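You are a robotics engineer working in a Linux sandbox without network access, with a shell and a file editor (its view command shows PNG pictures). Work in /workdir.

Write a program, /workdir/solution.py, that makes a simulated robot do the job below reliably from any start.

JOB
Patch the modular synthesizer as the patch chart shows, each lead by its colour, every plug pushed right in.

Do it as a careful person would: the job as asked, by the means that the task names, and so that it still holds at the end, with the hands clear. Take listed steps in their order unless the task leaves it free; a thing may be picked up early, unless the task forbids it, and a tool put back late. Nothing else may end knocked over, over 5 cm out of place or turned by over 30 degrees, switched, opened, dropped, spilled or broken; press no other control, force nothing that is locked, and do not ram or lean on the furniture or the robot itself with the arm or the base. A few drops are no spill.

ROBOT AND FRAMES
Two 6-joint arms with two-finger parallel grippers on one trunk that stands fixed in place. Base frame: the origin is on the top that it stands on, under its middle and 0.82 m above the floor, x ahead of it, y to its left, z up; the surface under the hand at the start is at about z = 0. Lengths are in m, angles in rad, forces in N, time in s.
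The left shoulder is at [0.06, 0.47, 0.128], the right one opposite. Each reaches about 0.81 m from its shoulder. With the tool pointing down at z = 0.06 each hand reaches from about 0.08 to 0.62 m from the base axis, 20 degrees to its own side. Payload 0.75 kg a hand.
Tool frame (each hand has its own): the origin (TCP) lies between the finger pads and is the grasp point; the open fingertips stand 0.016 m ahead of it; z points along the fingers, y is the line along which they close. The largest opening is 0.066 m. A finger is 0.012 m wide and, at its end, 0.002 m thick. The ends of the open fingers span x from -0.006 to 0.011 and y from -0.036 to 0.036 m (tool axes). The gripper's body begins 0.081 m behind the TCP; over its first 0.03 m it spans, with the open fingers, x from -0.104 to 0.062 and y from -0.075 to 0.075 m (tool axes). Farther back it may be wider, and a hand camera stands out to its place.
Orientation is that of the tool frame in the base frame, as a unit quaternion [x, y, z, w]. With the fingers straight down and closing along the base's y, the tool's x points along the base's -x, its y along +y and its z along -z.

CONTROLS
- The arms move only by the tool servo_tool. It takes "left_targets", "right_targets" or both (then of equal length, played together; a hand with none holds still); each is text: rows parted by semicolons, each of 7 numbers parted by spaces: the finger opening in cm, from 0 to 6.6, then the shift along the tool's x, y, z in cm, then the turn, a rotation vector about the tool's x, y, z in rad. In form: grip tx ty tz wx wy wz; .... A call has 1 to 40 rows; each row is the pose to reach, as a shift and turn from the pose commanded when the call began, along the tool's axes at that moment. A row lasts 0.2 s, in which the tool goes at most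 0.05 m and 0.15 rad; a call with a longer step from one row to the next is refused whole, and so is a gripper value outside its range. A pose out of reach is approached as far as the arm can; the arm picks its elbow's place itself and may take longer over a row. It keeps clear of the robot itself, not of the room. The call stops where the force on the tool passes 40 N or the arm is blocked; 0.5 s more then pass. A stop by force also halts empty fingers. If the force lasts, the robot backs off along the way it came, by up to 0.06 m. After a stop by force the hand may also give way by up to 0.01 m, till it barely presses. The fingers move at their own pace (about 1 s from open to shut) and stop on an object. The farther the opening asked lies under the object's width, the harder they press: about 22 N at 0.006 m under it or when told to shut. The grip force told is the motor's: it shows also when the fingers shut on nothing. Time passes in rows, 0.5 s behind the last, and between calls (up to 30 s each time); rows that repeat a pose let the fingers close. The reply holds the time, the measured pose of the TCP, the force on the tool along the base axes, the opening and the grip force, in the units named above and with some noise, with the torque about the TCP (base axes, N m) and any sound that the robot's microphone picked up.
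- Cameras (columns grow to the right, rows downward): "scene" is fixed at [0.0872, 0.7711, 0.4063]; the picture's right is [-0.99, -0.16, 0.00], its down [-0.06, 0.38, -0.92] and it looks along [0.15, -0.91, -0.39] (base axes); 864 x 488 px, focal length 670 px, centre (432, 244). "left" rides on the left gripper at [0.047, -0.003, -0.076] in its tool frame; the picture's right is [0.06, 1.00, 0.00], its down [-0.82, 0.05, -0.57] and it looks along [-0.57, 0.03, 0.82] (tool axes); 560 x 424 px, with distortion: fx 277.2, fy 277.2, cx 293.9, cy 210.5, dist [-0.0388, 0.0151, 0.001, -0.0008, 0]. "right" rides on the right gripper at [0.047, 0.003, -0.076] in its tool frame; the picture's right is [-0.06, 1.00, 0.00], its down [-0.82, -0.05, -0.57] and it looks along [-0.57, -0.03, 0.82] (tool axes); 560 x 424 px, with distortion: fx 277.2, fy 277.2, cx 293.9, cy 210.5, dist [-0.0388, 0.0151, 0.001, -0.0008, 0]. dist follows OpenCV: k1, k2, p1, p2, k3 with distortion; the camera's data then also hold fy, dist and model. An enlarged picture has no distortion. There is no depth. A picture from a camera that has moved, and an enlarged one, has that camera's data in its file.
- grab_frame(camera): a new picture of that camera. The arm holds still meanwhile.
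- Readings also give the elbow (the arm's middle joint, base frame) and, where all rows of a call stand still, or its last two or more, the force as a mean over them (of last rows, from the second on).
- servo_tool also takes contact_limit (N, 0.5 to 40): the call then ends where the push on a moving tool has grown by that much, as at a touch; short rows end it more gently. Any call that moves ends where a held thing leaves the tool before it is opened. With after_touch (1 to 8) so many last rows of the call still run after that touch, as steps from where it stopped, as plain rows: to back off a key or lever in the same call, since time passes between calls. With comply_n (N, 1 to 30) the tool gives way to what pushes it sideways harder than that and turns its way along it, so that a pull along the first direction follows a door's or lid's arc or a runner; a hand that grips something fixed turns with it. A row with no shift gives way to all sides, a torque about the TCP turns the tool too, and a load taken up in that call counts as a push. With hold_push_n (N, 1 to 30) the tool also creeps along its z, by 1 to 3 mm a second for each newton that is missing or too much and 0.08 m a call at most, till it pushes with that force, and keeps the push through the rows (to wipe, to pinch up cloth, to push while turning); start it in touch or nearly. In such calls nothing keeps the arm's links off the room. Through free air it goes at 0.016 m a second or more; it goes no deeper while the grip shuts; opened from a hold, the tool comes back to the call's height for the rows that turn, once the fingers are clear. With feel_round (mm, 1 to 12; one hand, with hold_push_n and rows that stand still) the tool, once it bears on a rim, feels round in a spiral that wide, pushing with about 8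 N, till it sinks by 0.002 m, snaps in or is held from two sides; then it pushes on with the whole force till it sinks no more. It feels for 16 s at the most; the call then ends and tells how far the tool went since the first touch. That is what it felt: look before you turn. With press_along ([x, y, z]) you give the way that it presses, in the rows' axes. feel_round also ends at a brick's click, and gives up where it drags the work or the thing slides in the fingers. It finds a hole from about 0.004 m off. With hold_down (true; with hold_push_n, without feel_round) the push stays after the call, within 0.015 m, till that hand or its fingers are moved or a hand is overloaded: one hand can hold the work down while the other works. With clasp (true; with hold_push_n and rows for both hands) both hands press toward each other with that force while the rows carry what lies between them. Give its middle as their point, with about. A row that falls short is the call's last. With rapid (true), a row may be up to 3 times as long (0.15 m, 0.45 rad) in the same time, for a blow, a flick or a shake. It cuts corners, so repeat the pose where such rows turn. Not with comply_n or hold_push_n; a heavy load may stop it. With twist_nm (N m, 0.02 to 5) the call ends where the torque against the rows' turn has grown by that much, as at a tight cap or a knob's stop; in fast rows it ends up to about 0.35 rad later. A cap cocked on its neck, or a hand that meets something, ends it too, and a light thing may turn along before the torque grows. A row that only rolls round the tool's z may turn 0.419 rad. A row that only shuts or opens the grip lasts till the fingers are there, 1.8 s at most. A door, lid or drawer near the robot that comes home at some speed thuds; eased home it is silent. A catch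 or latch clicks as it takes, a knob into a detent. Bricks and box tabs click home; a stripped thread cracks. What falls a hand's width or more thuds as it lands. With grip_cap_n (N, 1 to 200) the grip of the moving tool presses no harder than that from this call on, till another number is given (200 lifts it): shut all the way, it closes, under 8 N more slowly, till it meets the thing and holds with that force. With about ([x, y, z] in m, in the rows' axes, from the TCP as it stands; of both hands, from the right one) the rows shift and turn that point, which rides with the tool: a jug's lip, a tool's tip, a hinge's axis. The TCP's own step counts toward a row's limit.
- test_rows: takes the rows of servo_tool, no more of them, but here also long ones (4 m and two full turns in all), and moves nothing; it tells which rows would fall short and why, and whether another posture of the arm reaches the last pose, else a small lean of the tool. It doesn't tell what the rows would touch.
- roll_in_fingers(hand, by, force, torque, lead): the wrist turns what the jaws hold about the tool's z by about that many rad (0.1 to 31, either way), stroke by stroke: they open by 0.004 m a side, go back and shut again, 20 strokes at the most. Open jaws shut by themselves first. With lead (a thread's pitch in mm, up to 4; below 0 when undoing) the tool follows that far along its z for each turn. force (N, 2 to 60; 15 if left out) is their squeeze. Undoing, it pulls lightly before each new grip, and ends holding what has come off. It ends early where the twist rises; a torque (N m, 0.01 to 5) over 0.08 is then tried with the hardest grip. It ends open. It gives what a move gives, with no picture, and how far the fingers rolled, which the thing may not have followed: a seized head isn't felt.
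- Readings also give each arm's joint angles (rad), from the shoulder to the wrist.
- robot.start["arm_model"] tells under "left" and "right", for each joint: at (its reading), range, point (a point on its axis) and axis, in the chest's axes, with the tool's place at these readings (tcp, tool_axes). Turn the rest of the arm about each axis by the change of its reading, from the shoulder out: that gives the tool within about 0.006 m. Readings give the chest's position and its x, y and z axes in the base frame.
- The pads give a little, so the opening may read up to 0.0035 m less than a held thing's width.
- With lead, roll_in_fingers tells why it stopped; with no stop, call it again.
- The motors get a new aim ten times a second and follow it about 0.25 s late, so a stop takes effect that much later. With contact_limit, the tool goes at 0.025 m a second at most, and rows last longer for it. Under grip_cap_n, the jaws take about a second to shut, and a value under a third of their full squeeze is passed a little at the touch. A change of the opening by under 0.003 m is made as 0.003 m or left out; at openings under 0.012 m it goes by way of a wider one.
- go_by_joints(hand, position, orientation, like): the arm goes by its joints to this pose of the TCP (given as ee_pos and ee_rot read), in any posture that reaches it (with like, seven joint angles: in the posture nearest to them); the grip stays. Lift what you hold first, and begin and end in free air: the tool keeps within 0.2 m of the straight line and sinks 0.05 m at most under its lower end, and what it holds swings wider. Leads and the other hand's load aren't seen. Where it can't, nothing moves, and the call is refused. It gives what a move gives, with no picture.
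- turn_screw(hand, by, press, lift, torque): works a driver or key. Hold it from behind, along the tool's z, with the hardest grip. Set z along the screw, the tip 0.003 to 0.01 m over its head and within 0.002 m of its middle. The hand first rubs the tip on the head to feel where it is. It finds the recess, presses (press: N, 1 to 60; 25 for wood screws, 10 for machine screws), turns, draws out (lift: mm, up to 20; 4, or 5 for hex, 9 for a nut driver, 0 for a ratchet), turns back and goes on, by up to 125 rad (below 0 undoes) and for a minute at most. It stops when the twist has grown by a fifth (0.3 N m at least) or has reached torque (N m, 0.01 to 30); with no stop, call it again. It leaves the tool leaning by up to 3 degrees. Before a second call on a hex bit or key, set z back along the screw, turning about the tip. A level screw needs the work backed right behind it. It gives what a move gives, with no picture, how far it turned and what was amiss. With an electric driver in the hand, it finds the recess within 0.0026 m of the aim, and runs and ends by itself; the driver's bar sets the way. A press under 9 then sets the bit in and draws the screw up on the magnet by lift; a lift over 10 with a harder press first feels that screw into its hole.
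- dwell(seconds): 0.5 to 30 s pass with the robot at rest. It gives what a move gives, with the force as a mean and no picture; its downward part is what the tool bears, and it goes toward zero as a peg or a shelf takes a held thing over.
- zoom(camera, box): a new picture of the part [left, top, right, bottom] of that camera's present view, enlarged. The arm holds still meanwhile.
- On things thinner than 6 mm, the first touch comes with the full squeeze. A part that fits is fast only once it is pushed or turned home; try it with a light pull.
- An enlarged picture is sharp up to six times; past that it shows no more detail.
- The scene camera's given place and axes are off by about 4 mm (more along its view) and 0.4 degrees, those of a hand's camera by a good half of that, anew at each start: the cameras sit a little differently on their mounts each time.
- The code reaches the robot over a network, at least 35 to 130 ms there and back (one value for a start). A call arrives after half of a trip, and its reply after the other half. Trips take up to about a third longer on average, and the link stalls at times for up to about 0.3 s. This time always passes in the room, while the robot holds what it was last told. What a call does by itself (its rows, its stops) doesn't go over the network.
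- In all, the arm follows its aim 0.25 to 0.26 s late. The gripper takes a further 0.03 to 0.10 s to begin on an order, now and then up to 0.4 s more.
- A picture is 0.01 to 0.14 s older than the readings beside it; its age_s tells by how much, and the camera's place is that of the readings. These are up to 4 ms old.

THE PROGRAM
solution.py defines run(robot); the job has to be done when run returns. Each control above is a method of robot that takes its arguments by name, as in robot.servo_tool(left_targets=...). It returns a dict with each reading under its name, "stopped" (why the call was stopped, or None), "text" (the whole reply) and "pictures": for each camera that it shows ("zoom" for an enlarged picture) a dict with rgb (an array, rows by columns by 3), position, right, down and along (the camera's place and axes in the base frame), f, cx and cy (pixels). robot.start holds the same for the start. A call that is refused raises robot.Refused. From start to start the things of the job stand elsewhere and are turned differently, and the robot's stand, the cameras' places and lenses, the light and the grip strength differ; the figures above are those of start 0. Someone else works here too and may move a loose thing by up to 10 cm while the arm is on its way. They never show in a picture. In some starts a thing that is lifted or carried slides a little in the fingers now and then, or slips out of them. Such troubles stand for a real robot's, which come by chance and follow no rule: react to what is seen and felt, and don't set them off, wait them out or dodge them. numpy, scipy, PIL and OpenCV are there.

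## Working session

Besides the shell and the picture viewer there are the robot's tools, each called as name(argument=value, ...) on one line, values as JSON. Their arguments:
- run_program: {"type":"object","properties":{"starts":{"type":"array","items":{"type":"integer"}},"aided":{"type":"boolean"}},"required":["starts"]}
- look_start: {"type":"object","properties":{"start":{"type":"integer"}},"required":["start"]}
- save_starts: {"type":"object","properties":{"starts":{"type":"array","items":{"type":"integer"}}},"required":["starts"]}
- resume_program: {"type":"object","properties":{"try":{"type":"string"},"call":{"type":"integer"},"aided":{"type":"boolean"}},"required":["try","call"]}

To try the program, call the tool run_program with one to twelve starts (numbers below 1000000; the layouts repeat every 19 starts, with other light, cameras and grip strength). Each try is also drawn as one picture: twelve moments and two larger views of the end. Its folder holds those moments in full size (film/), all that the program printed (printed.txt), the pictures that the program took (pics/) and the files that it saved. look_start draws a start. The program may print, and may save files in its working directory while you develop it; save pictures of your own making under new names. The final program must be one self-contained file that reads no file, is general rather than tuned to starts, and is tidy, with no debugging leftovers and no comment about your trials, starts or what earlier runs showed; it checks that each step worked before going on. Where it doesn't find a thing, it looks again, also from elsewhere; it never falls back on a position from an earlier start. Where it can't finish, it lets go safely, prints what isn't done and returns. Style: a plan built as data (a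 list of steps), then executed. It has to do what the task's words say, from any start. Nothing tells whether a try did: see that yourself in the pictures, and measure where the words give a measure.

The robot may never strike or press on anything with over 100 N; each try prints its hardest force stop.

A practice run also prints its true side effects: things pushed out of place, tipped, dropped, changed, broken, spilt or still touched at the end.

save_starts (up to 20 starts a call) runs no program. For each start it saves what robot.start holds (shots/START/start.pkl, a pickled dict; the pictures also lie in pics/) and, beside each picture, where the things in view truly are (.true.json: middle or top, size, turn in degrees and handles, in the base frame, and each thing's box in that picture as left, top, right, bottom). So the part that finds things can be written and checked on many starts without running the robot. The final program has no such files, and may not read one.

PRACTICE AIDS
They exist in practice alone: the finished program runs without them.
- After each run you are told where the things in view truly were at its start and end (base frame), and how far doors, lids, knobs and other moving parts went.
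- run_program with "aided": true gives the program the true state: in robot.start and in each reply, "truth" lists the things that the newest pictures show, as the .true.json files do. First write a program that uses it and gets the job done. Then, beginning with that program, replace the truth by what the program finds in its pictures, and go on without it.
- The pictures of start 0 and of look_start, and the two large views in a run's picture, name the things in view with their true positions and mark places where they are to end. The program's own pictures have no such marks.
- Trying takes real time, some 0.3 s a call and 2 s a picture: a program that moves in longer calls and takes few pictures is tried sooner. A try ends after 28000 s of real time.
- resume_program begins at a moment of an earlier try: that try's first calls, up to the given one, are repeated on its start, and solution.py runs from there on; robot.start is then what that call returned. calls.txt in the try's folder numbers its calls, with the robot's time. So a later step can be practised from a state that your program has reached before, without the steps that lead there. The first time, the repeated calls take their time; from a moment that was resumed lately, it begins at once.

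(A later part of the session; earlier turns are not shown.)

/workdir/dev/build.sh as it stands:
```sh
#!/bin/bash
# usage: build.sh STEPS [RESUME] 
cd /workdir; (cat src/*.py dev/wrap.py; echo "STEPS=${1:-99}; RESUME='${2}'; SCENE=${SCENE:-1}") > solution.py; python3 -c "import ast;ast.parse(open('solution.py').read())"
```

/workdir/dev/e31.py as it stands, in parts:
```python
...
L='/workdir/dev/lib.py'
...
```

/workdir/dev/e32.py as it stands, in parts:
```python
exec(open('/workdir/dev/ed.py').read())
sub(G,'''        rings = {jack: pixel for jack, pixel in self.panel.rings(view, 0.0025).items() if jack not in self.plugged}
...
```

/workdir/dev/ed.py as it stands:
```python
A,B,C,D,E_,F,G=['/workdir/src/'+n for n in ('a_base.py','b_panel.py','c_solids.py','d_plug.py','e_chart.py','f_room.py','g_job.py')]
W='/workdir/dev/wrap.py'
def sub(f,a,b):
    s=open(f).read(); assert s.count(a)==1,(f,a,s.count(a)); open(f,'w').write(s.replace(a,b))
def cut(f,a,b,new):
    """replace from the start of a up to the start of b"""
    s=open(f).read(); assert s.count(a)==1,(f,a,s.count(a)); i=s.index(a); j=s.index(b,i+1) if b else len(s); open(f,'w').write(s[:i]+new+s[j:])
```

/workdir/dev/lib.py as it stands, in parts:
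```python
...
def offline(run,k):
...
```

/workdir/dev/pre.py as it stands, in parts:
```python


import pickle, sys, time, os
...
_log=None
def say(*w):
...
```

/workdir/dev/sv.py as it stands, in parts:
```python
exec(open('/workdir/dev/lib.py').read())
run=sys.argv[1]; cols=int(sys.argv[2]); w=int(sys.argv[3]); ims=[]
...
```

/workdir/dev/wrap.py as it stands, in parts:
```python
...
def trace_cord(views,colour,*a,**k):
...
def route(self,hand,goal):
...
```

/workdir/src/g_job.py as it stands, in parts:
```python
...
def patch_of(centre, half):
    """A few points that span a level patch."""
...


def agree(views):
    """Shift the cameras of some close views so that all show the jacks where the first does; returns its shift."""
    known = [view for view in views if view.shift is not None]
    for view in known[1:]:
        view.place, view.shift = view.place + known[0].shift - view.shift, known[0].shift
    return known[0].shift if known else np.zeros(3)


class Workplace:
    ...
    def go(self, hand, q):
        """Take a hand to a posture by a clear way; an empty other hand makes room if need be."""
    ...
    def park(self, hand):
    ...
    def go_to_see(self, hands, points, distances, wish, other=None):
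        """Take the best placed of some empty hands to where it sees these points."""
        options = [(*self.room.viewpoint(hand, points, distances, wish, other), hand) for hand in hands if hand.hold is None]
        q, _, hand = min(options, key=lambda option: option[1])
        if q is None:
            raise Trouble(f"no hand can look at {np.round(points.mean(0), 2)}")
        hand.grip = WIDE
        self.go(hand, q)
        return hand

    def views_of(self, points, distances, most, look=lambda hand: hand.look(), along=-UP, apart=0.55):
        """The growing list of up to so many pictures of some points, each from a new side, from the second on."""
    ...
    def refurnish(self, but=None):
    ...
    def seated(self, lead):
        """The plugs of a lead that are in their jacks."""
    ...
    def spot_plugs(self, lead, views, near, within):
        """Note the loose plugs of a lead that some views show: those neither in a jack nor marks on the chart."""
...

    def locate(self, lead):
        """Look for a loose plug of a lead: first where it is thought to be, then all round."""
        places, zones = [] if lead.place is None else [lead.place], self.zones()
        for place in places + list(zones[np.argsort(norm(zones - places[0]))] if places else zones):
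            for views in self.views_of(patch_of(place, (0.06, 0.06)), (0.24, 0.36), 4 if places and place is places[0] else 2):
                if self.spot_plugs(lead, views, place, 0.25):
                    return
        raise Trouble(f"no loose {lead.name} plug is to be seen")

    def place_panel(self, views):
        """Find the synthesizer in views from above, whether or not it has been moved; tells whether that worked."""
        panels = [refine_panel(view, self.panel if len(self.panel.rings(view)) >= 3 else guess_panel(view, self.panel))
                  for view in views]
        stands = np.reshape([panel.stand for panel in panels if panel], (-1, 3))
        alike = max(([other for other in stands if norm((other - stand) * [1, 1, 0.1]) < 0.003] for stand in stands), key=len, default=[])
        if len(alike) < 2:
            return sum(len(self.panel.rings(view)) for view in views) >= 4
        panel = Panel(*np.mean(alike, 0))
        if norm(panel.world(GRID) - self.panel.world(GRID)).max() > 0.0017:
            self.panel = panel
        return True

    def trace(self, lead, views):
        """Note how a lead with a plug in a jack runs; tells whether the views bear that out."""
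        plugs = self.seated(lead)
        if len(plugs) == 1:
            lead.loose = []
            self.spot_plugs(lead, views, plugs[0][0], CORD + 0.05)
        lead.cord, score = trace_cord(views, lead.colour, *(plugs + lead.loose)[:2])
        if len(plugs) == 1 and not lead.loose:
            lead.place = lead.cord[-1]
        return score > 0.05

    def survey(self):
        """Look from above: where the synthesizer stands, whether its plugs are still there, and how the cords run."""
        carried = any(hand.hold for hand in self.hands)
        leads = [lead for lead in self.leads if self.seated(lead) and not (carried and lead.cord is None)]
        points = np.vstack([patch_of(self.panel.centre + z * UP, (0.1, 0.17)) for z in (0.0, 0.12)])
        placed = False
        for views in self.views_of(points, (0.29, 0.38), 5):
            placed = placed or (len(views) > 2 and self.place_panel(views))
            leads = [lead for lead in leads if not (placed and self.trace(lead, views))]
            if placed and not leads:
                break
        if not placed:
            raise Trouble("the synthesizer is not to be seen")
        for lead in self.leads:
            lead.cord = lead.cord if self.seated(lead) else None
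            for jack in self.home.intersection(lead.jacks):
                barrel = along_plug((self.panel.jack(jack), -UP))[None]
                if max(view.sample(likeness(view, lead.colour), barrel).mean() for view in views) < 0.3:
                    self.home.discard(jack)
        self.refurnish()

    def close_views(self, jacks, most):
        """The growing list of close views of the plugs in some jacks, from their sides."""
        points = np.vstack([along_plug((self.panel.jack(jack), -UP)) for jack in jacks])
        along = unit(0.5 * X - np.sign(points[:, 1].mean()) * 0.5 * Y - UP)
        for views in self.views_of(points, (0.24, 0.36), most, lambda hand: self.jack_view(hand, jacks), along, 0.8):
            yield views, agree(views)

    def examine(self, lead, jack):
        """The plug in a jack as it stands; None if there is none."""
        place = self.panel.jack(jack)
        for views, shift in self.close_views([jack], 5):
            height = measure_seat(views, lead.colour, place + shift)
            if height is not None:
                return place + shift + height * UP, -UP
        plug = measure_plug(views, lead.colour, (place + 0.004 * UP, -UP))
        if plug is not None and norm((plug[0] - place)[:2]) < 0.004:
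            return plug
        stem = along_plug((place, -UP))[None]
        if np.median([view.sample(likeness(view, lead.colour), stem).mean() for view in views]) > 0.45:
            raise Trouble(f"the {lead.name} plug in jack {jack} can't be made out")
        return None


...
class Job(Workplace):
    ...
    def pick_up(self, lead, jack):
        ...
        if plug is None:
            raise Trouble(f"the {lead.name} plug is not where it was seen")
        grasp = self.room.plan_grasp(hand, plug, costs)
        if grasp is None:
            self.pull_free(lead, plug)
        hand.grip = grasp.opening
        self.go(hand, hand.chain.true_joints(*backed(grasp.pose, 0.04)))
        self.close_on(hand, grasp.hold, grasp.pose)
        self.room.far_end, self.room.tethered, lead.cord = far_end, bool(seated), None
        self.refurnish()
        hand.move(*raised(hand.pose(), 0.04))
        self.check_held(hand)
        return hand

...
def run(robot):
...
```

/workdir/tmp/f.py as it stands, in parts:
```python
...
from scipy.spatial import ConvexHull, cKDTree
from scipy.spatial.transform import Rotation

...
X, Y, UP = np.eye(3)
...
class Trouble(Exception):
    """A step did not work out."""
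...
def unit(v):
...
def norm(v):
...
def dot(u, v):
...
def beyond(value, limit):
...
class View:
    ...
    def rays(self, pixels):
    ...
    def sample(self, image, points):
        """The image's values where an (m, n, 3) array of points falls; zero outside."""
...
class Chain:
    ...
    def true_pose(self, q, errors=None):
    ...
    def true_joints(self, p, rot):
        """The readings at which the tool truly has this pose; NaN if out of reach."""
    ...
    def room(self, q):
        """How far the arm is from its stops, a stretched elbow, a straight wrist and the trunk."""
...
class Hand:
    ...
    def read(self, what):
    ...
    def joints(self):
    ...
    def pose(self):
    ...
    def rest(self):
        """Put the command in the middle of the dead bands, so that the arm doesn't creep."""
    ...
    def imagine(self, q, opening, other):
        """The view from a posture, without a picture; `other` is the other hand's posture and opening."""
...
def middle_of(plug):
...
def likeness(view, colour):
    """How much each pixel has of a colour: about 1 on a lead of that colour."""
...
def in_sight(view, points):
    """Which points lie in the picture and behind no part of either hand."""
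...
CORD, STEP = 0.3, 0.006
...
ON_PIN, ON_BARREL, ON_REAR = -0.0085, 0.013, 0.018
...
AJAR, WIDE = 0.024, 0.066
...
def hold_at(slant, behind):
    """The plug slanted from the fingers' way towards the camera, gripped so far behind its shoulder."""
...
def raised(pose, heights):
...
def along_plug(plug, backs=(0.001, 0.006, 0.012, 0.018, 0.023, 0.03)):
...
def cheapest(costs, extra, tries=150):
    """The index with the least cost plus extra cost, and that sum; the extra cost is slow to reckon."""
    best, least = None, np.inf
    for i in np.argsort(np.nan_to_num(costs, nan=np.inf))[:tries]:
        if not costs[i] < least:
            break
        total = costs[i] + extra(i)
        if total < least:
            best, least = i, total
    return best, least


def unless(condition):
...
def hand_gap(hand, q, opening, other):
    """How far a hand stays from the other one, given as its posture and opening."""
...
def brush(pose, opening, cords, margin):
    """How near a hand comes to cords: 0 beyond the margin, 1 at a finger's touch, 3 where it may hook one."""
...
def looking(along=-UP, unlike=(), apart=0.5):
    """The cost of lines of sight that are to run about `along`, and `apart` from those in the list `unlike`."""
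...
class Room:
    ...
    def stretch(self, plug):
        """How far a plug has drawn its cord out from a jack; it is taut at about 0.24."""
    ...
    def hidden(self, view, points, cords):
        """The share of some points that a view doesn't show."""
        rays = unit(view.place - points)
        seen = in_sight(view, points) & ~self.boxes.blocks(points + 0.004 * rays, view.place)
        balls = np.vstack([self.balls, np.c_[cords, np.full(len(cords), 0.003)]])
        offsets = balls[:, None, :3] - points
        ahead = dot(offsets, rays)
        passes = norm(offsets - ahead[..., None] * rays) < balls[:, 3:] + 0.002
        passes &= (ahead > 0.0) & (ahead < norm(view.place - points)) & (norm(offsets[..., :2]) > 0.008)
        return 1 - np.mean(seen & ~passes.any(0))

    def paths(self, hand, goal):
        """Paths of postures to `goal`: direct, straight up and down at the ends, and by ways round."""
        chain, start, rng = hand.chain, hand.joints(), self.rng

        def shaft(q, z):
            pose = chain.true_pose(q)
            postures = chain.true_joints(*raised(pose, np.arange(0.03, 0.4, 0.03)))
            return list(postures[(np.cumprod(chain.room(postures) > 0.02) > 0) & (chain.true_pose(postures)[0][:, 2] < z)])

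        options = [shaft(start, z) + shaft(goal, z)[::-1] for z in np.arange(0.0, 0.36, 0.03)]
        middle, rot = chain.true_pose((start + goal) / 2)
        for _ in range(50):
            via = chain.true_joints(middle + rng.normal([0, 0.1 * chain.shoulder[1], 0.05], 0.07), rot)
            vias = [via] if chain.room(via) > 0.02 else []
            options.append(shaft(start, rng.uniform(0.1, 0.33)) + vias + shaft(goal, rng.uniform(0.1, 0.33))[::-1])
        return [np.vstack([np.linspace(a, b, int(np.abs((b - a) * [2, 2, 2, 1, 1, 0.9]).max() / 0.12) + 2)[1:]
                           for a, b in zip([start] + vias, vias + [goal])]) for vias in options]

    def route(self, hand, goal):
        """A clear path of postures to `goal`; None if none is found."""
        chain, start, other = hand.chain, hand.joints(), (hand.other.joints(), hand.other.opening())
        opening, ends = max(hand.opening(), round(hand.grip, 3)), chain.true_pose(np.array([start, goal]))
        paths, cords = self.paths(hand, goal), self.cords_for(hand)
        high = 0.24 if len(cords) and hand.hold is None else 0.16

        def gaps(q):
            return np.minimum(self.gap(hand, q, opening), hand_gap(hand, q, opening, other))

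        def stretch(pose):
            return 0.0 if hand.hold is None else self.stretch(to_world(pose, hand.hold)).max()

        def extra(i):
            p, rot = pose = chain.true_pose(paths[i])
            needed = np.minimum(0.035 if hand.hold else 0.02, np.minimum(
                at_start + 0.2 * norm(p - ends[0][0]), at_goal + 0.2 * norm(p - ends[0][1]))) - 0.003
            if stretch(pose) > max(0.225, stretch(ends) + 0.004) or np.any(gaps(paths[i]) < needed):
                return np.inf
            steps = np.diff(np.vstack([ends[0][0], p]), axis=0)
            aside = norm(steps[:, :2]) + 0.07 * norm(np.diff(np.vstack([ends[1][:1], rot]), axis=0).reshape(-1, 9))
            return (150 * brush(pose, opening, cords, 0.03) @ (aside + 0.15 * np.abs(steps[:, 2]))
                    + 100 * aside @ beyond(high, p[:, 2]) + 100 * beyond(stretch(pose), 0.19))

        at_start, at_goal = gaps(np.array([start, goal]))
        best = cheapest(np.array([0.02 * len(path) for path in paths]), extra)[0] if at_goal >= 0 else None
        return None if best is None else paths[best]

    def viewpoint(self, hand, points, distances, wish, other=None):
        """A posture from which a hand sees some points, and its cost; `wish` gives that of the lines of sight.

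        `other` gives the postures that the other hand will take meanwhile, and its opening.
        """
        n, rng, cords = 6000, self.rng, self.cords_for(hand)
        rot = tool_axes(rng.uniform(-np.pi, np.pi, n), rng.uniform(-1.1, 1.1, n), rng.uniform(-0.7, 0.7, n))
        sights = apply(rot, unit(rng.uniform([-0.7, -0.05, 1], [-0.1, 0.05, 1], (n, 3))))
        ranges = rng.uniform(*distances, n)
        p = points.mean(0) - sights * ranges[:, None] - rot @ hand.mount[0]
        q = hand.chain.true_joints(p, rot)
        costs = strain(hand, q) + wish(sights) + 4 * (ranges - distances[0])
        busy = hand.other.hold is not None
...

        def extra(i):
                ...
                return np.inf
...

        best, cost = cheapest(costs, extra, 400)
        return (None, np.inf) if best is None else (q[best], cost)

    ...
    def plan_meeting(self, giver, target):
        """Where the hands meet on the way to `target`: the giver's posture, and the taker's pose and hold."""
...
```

```bash
cd /workdir; python3 dev/sv.py 024 4 480 220 223 224 226 227-230 239-241 257
```

```text
(no output)
```

View /workdir/tmp/m.png

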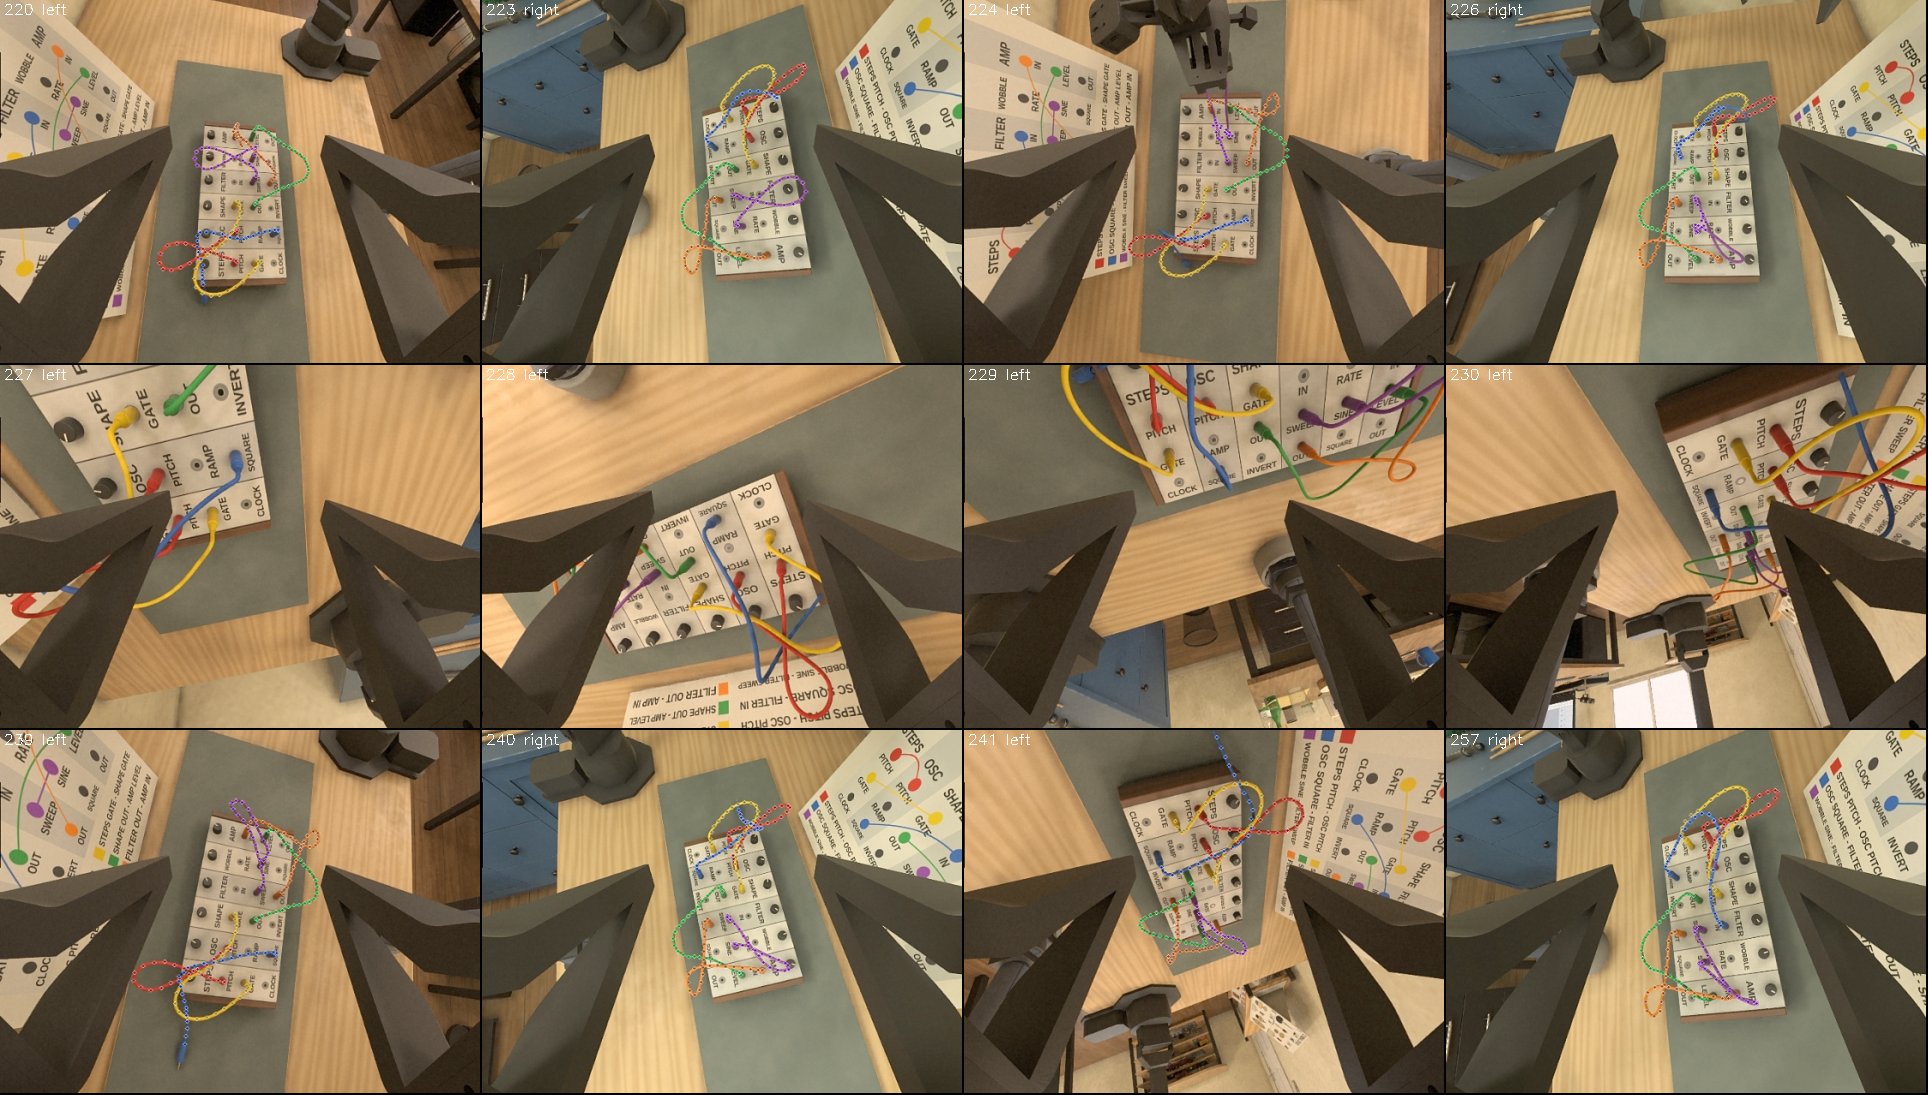

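```bash
cd /workdir; cat > dev/e33.py <<'EOF'
exec(open('/workdir/dev/ed.py').read())
cut(F,'''            p, rot = pose = chain.true_pose(paths[i])
            needed''','''        at_start, at_goal = gaps''','''            p, rot = pose = chain.true_pose(paths[i])
            steps = np.diff(np.vstack([ends[0][0], p]), axis=0)
            aside = norm(steps[:, :2]) + 0.07 * norm(np.diff(np.vstack([ends[1][:1], rot]), axis=0).reshape(-1, 9))
            cost = (150 * brush(pose, opening, cords, 0.03) @ (aside + 0.15 * np.abs(steps[:, 2]))
                    + 100 * aside @ beyond(high, p[:, 2]) + 100 * beyond(stretch(pose), 0.19))
            if cost > bound or stretch(pose) > max(0.225, stretch(ends) + 0.004):
                return np.inf
            gap = gaps(paths[i])
            wanted = np.minimum(0.035 if hand.hold else 0.02, np.minimum(
                at_start + 0.2 * norm(p - ends[0][0]), at_goal + 0.2 * norm(p - ends[0][1]))) - 0.003
            return cost + 300 * beyond(wanted, gap).sum() + unless(np.all(gap > np.minimum(0.3 * wanted, wanted)))

''')
sub(F,'''        def extra(i):
            p, rot = pose = chain.true_pose(paths[i])''','''        def extra(i, bound):
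            p, rot = pose = chain.true_pose(paths[i])''')
s=open(F).read().replace('def extra(i):','def extra(i, _):'); open(F,'w').write(s)
sub(F,'''    """The index with the least cost plus extra cost, and that sum; the extra cost is slow to reckon."""''','''    """The index with the least cost plus extra cost, and that sum.

    The extra cost is slow to reckon; `extra` is told the bound from which on it no longer matters.
    """''')
sub(F,"total = costs[i] + extra(i)","total = costs[i] + extra(i, least - costs[i])")
cut(F,'''        def extra(i, _):
            if self.gap(hand, q[i], WIDE) < 0.03''','''        best, cost = cheapest(costs, extra, 400)''','''        def extra(i, bound):
            near = brush(raised((p[i], rot[i]), (0.0, 0.04)), WIDE, cords, 0.05).max()
            cost = 8 * near + 8 * self.hidden(hand.imagine(q[i], WIDE, (postures[0], width)), points, cords)
            return cost + unless(cost < bound and near < 0.8 and self.gap(hand, q[i], WIDE) > 0.03
                                 and hand_gap(hand.other, postures, width, (q[i], WIDE)).min() > 0.03)

''')
sub(F,'''        balls = np.vstack([self.balls, np.c_[cords, np.full(len(cords), 0.003)]])
        offsets = balls[:, None, :3] - points
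        ahead = dot(offsets, rays)
        passes = norm(offsets - ahead[..., None] * rays) < balls[:, 3:] + 0.002
        passes &= (ahead > 0.0) & (ahead < norm(view.place - points)) & (norm(offsets[..., :2]) > 0.008)
''','''        balls = np.vstack([self.balls, np.c_[cords, np.full(len(cords), 0.003)]])
        ahead = balls[:, :3] @ rays.T - dot(points, rays)
        passes = cdist(balls[:, :3], points, "sqeuclidean") - ahead ** 2 < (balls[:, 3:] + 0.002) ** 2
        passes &= (ahead > 0.0) & (ahead < norm(view.place - points)) & (cdist(balls[:, :2], points[:, :2]) > 0.008)
''')
sub(A,"from scipy.spatial.transform","from scipy.spatial.distance import cdist\nfrom scipy.spatial.transform")
sub(G,'''        hand.grip = WIDE
        self.go(hand, q)
        return hand
''','''        hand.grip, rest = WIDE, hand.other
        if rest.hold is None and other is None:
            hidden = [1 - np.mean(in_sight(hand.imagine(q, WIDE, (posture, WIDE)), points)) for posture in (rest.joints(), rest.parked)]
            if hidden[0] > hidden[1] + 0.05:
                self.park(rest)
        self.go(hand, q)
        return hand
''')
sub(G,'"""Take the best placed of some empty hands to where it sees these points."""','"""Take the best placed of some empty hands to where it sees these points, and the other out of its sight."""')
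cut(G,'    def trace(self','    def close_views','''    def trace(self, lead, views):
        """Note how a lead with a plug in a jack runs; tells whether the views bear that out."""
        plugs, lead.loose = self.seated(lead), []
        if len(plugs) == 1:
            self.spot_plugs(lead, views, plugs[0][0], CORD + 0.05)
        lead.cord, score = trace_cord(views, lead.colour, *(plugs + lead.loose)[:2])
        return score > 0.2 and len(plugs + lead.loose) == 2

    def survey(self):
        """Look from above: where the synthesizer stands, whether its plugs are still there, and how the cords run."""
        for hand in self.hands:
            if hand.hold is None and brush(hand.pose(), AJAR, self.room.cords, 0.06) > 0:
                self.park(hand)
        carried = any(hand.hold for hand in self.hands)
        leads = [lead for lead in self.leads if self.seated(lead) and not (carried and lead.cord is None)]
        points = np.vstack([patch_of(self.panel.centre + 0.05 * UP, (0.11, 0.18))]
                           + [patch_of(self.whereabouts(lead)[0], (0.04, 0.03)) for lead in leads if len(self.seated(lead)) == 1])
        placed = False
        for views in self.views_of(points, (0.32, 0.42), 5):
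            placed = placed or (len(views) > 2 and self.place_panel(views))
            leads = [lead for lead in leads if not (placed and self.trace(lead, views))]
            if placed and not leads:
                break
        if not placed:
            raise Trouble("the synthesizer is not to be seen")
        for lead in self.leads:
            lead.cord = lead.cord if self.seated(lead) else None
            for jack in self.home.intersection(lead.jacks):
                if max(tinge(view, lead, self.panel.jack(jack)) for view in views) < 0.3:
                    self.home.discard(jack)
        self.refurnish()

''')
sub(G,'''        stem = along_plug((place, -UP))[None]
        if np.median([view.sample(likeness(view, lead.colour), stem).mean() for view in views]) > 0.45:''','''        if np.median([tinge(view, lead, place) for view in views]) > 0.45:''')
sub(G,'''def agree(views):''','''def tinge(view, lead, place):
    """How much of a lead's colour a view shows where a plug would stand in the jack at `place`."""
    return view.sample(likeness(view, lead.colour), along_plug((place, -UP))[None]).mean()


def agree(views):''')
cut(G,'    def locate(self','    def place_panel','''    def whereabouts(self, lead):
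        """The places at which to look for a loose plug of a lead, the likeliest first."""
        places, zones = [] if lead.place is None else [lead.place], self.zones()
        for place, _ in self.seated(lead):
            places = [there + unit(place - there) * [1, 1, 0] * beyond(norm(place - there), 0.23) for there in places]
            places += [] if lead.cord is None else [lead.cord[-1]]
            zones = zones[norm(zones - place) < CORD + 0.08]
        return places + list(zones[np.argsort(norm(zones - places[0]))] if places else zones)

    def locate(self, lead):
        """Look for a loose plug of a lead: first where it is thought to be, then all round."""
        for i, place in enumerate(self.whereabouts(lead)):
            for views in self.views_of(patch_of(place, (0.06, 0.06)), (0.24, 0.36), 3 if i < 2 else 2):
                if self.spot_plugs(lead, views, place, 0.25):
                    return
        raise Trouble(f"no loose {lead.name} plug is to be seen")

''')
sub(G,'''        self.room.far_end, self.room.tethered, lead.cord = far_end, bool(seated), None
''','''        self.room.far_end, self.room.tethered = far_end, bool(seated)
        lead.cord, lead.place = None, lead.place if seated else middle_of(far_end)
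''')
EOF
python3 dev/e33.py; cat > dev/t3.py <<'EOF'
exec(open('/workdir/dev/lib.py').read())
import time,cProfile,pstats
job=offline('024_start2',11); L,R=job.hands
points=patch_of(job.panel.centre+.05*UP,(.11,.18))
def f():
    for h in job.hands:
        t=time.time(); q,c=job.room.viewpoint(h,points,(.32,.42),looking()); t1=time.time(); p=job.room.route(h,q); t2=time.time(); p2=job.room.route(h,h.parked); print(h.name,c,len(p),t1-t,t2-t1,time.time()-t2)
    L.hold=hold_at(-np.pi/2,ON_PIN); job.room.far_end=(job.panel.jack((1,2)),-UP); job.room.tethered=True
    t=time.time(); m=job.room.plan_meeting(L,job.panel.jack((3,0))); print(L.chain.true_pose(m[0])[0],time.time()-t)
cProfile.run('f()','/tmp/p'); pstats.Stats('/tmp/p').sort_stats('cumtime').print_stats(16)
EOF
python3 dev/t3.py | cut -c1-150 | grep -v '^$'
```

```text
left 0.49122470002273905 7 0.14731740951538086 0.15984249114990234 0.16585850715637207
right 0.28333351003469426 7 0.038060903549194336 0.15720438957214355 0.153900146484375
[0.3912 0.0927 0.2153] 1.1473731994628906
Sat Dec 26 05:37:50 2026    /tmp/p
         696125 function calls (696122 primitive calls) in 1.972 seconds
   Ordered by: cumulative time
   List reduced from 304 to 16 due to restriction <16>
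   ncalls  tottime  percall  cumtime  percall filename:lineno(function)
        1    0.000    0.000    1.972    1.972 {built-in method builtins.exec}
        1    0.001    0.001    1.972    1.972 <string>:1(<module>)
        1    0.000    0.000    1.970    1.970 /workdir/dev/t3.py:5(f)
        1    0.442    0.442    1.147    1.147 <string>:323(plan_meeting)
      728    0.026    0.000    0.740    0.001 <string>:221(true_joints)
      746    0.175    0.000    0.703    0.001 <string>:196(read_joints)
        4    0.000    0.000    0.637    0.159 <string>:196(route)
        4    0.008    0.002    0.579    0.145 <string>:178(paths)
      496    0.007    0.000    0.450    0.001 <string>:182(shaft)
    14513    0.272    0.000    0.323    0.000 <string>:73(spin)
     3730    0.034    0.000    0.255    0.000 <string>:83(angle_about)
        7    0.000    0.000    0.249    0.036 <string>:70(cheapest)
        1    0.002    0.002    0.212    0.212 <string>:303(meetings)
     1329    0.011    0.000    0.198    0.000 <string>:215(true_pose)
        2    0.001    0.001    0.185    0.093 <string>:226(viewpoint)
```

```bash
cd /workdir; cat > dev/e34.py <<'EOF'
exec(open('/workdir/dev/ed.py').read())
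cut(F,'''        def shaft(q, z):''','''        return [np.vstack([np.linspace(a, b''','''        def shaft(q):
            postures = chain.true_joints(*raised(chain.true_pose(q), np.arange(0.03, 0.4, 0.03)))
            return postures[np.cumprod(chain.room(postures) > 0.02) > 0], chain.true_pose(q)[0][2]

        def way(first, vias, last):
            return [*up[:int(beyond(first, start_z) / 0.03)], *vias, *down[:int(beyond(last, goal_z) / 0.03)][::-1]]

        (up, start_z), (down, goal_z), (middle, rot) = shaft(start), shaft(goal), chain.true_pose((start + goal) / 2)
        vias = chain.true_joints(middle + rng.normal([0, 0.1 * chain.shoulder[1], 0.05], 0.07, (60, 3)), rot)
        options = [way(z, [], z) for z in np.arange(0.06, 0.37, 0.03)]
        options += [way(rng.uniform(0.1, 0.35), [via] * int(chain.room(via) > 0.02), rng.uniform(0.1, 0.35)) for via in vias]
''')
EOF
python3 dev/e34.py; python3 dev/t3.py | head -3; dev/build.sh
```

```text
left 0.49122470002273905 7 0.13039922714233398 0.019530773162841797 0.03171801567077637
right 0.21962946326897406 8 0.023209571838378906 0.018964767456054688 0.02382516860961914
[0.3759 0.074  0.2171] 1.0812804698944092
```

run_program(starts=[24,26])

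```text
start 24: the program ran to its end; ended at 2232 s after 1350 calls; force stops 0; side effects: none; picture: runs/025_start24/film.png
truly, at the start (base frame, m): red patch lead middle [0.231, 0.251, 0.01]; red plug middle [0.215, 0.156, 0.013], turned 98.0 degrees; yellow patch lead middle [0.272, -0.344, 0.01]; yellow plug middle [0.243, -0.252, 0.013], turned 112.0 degrees; yellow plug middle [0.287, -0.249, 0.013], turned 134.0 degrees; blue patch lead middle [0.322, 0.258, 0.01]; blue plug middle [0.307, 0.162, 0.013], turned 153.0 degrees; blue plug middle [0.351, 0.166, 0.013], turned 51.0 degrees; green patch lead middle [0.363, -0.338, 0.01]; green plug middle [0.335, -0.246, 0.013], turned 98.0 degrees; green plug middle [0.379, -0.243, 0.013], turned 105.0 degrees; purple patch lead middle [0.414, 0.264, 0.01]; purple plug middle [0.399, 0.169, 0.013], turned 103.0 degrees; purple plug middle [0.443, 0.172, 0.013], turned 142.0 degrees; orange patch lead middle [0.455, -0.331, 0.01]; orange plug middle [0.427, -0.239, 0.013], turned 112.0 degrees
truly, at the end (base frame, m): red patch lead middle [0.389, 0.065, 0.11]; red plug middle [0.341, 0.035, 0.064], turned -96.0 degrees; red plug middle [0.336, 0.083, 0.064], turned -133.0 degrees; yellow patch lead middle [0.326, 0.042, 0.084]; yellow plug middle [0.347, -0.012, 0.064], turned 14.0 degrees; yellow plug middle [0.302, 0.079, 0.064], turned 118.0 degrees; blue patch lead middle [0.353, -0.008, 0.11]; blue plug middle [0.352, -0.06, 0.064], turned -160.0 degrees; blue plug middle [0.273, 0.028, 0.064], turned 177.0 degrees; green patch lead middle [0.357, -0.092, 0.132]; green plug middle [0.313, -0.016, 0.064], turned -72.0 degrees; green plug middle [0.329, -0.159, 0.064],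 turned 115.0 degrees; purple patch lead middle [0.367, -0.071, 0.109]; purple plug middle [0.324, -0.111, 0.064], turned -110.0 degrees; purple plug middle [0.318, -0.064, 0.064], turned 153.0 degrees; orange patch lead middle [0.362, -0.092, 0.127]
yellow lead, jack (0, 1): the right hand finds no clear way; trying again
tidy did not work out: the right hand was stopped: stopped in row 12 (right hand): the arm was blocked; the commanded pose is now the measured one
undone []

start 26: the program ran to its end; ended at 2816 s after 1668 calls; force stops 0; side effects: none; picture: runs/025_start26/film.png
truly, at the start (base frame, m): red patch lead middle [0.262, 0.133, 0.01]; red plug middle [0.24, 0.039, 0.013], turned 95.0 degrees; red plug middle [0.284, 0.039, 0.013], turned 53.0 degrees; yellow patch lead middle [0.259, -0.464, 0.01]; yellow plug middle [0.238, -0.37, 0.013], turned 107.0 degrees; yellow plug middle [0.282, -0.371, 0.013], turned 129.0 degrees; blue patch lead middle [0.354, 0.132, 0.01]; blue plug middle [0.332, 0.038, 0.013], turned 150.0 degrees; blue plug middle [0.376, 0.038, 0.013], turned 46.0 degrees; green patch lead middle [0.351, -0.465, 0.01]; green plug middle [0.33, -0.371, 0.013], turned 95.0 degrees; green plug middle [0.374, -0.371, 0.013], turned 98.0 degrees; purple patch lead middle [0.446, 0.132, 0.01]; purple plug middle [0.424, 0.038, 0.013], turned 96.0 degrees; purple plug middle [0.468, 0.038, 0.013], turned 137.0 degrees; orange patch lead middle [0.443, -0.465, 0.01]
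truly, at the end (base frame, m): red patch lead middle [0.418, -0.069, 0.078]; red plug middle [0.368, -0.046, 0.064], turned -121.0 degrees; red plug middle [0.37, -0.094, 0.064], turned -105.0 degrees; yellow patch lead middle [0.411, -0.089, 0.081]; yellow plug middle [0.334, -0.048, 0.064], turned 25.0 degrees; yellow plug middle [0.372, -0.142, 0.064], turned 58.0 degrees; blue patch lead middle [0.36, -0.105, 0.112]; blue plug middle [0.302, -0.097, 0.064], turned -46.0 degrees; blue plug middle [0.374, -0.19, 0.064], turned 35.0 degrees; green patch lead middle [0.368, -0.211, 0.127]; green plug middle [0.338, -0.143, 0.064], turned 121.0 degrees; green plug middle [0.344, -0.287, 0.064], turned 69.0 degrees; purple patch lead middle [0.383, -0.217, 0.089]; purple plug middle [0.34, -0.192, 0.064], turned 118.0 degrees; purple plug middle [0.342, -0.239, 0.064], turned 59.0 degrees; orange patch lead middle [0.375, -0.214, 0.126]
tidy did not work out: the right hand was stopped: stopped in row 12 (right hand): the arm was blocked; the commanded pose is now the measured one
blue lead, jack (3, 0): the left hand has no plug in its fingers; trying again
blue lead, jack (3, 0): the pin doesn't find jack (3, 0); trying again
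purple lead, jack (4, 1): the right hand was stopped: stopped in row 2 (right hand): the held thing left the tool; the commanded pose is now the measured one; trying again
purple lead, jack (4, 1): the pin doesn't find jack (4, 1); trying again
undone []
```

```bash
cd /workdir; ls; ls runs | tail -8; cp -r src src_025; wc -l src/*.py; grep -n "SAY" runs/025_start24/log.txt | cut -c1-200 | head -60
```

```text
dev
pics
runs
shots
solution.py
src
src_021
start0
tmp
021_start2
021_start5
021_start7
022_start2
023_start2
024_start2
025_start24
025_start26
   422 src/a_base.py
   276 src/b_panel.py
    60 src/c_solids.py
   221 src/d_plug.py
    64 src/d_plug2.py
    62 src/e_chart.py
   412 src/f_room.py
   697 src/g_job.py
  2214 total
121:[389 630s] SAY yellow lead,jack (0,1): the right hand finds no clear way; trying again
207:[658 1047s] SAY tidy did not work out: the right hand was stopped: stopped in row 12 (right hand): the arm was blocked; the commanded pose is now the measured one
```

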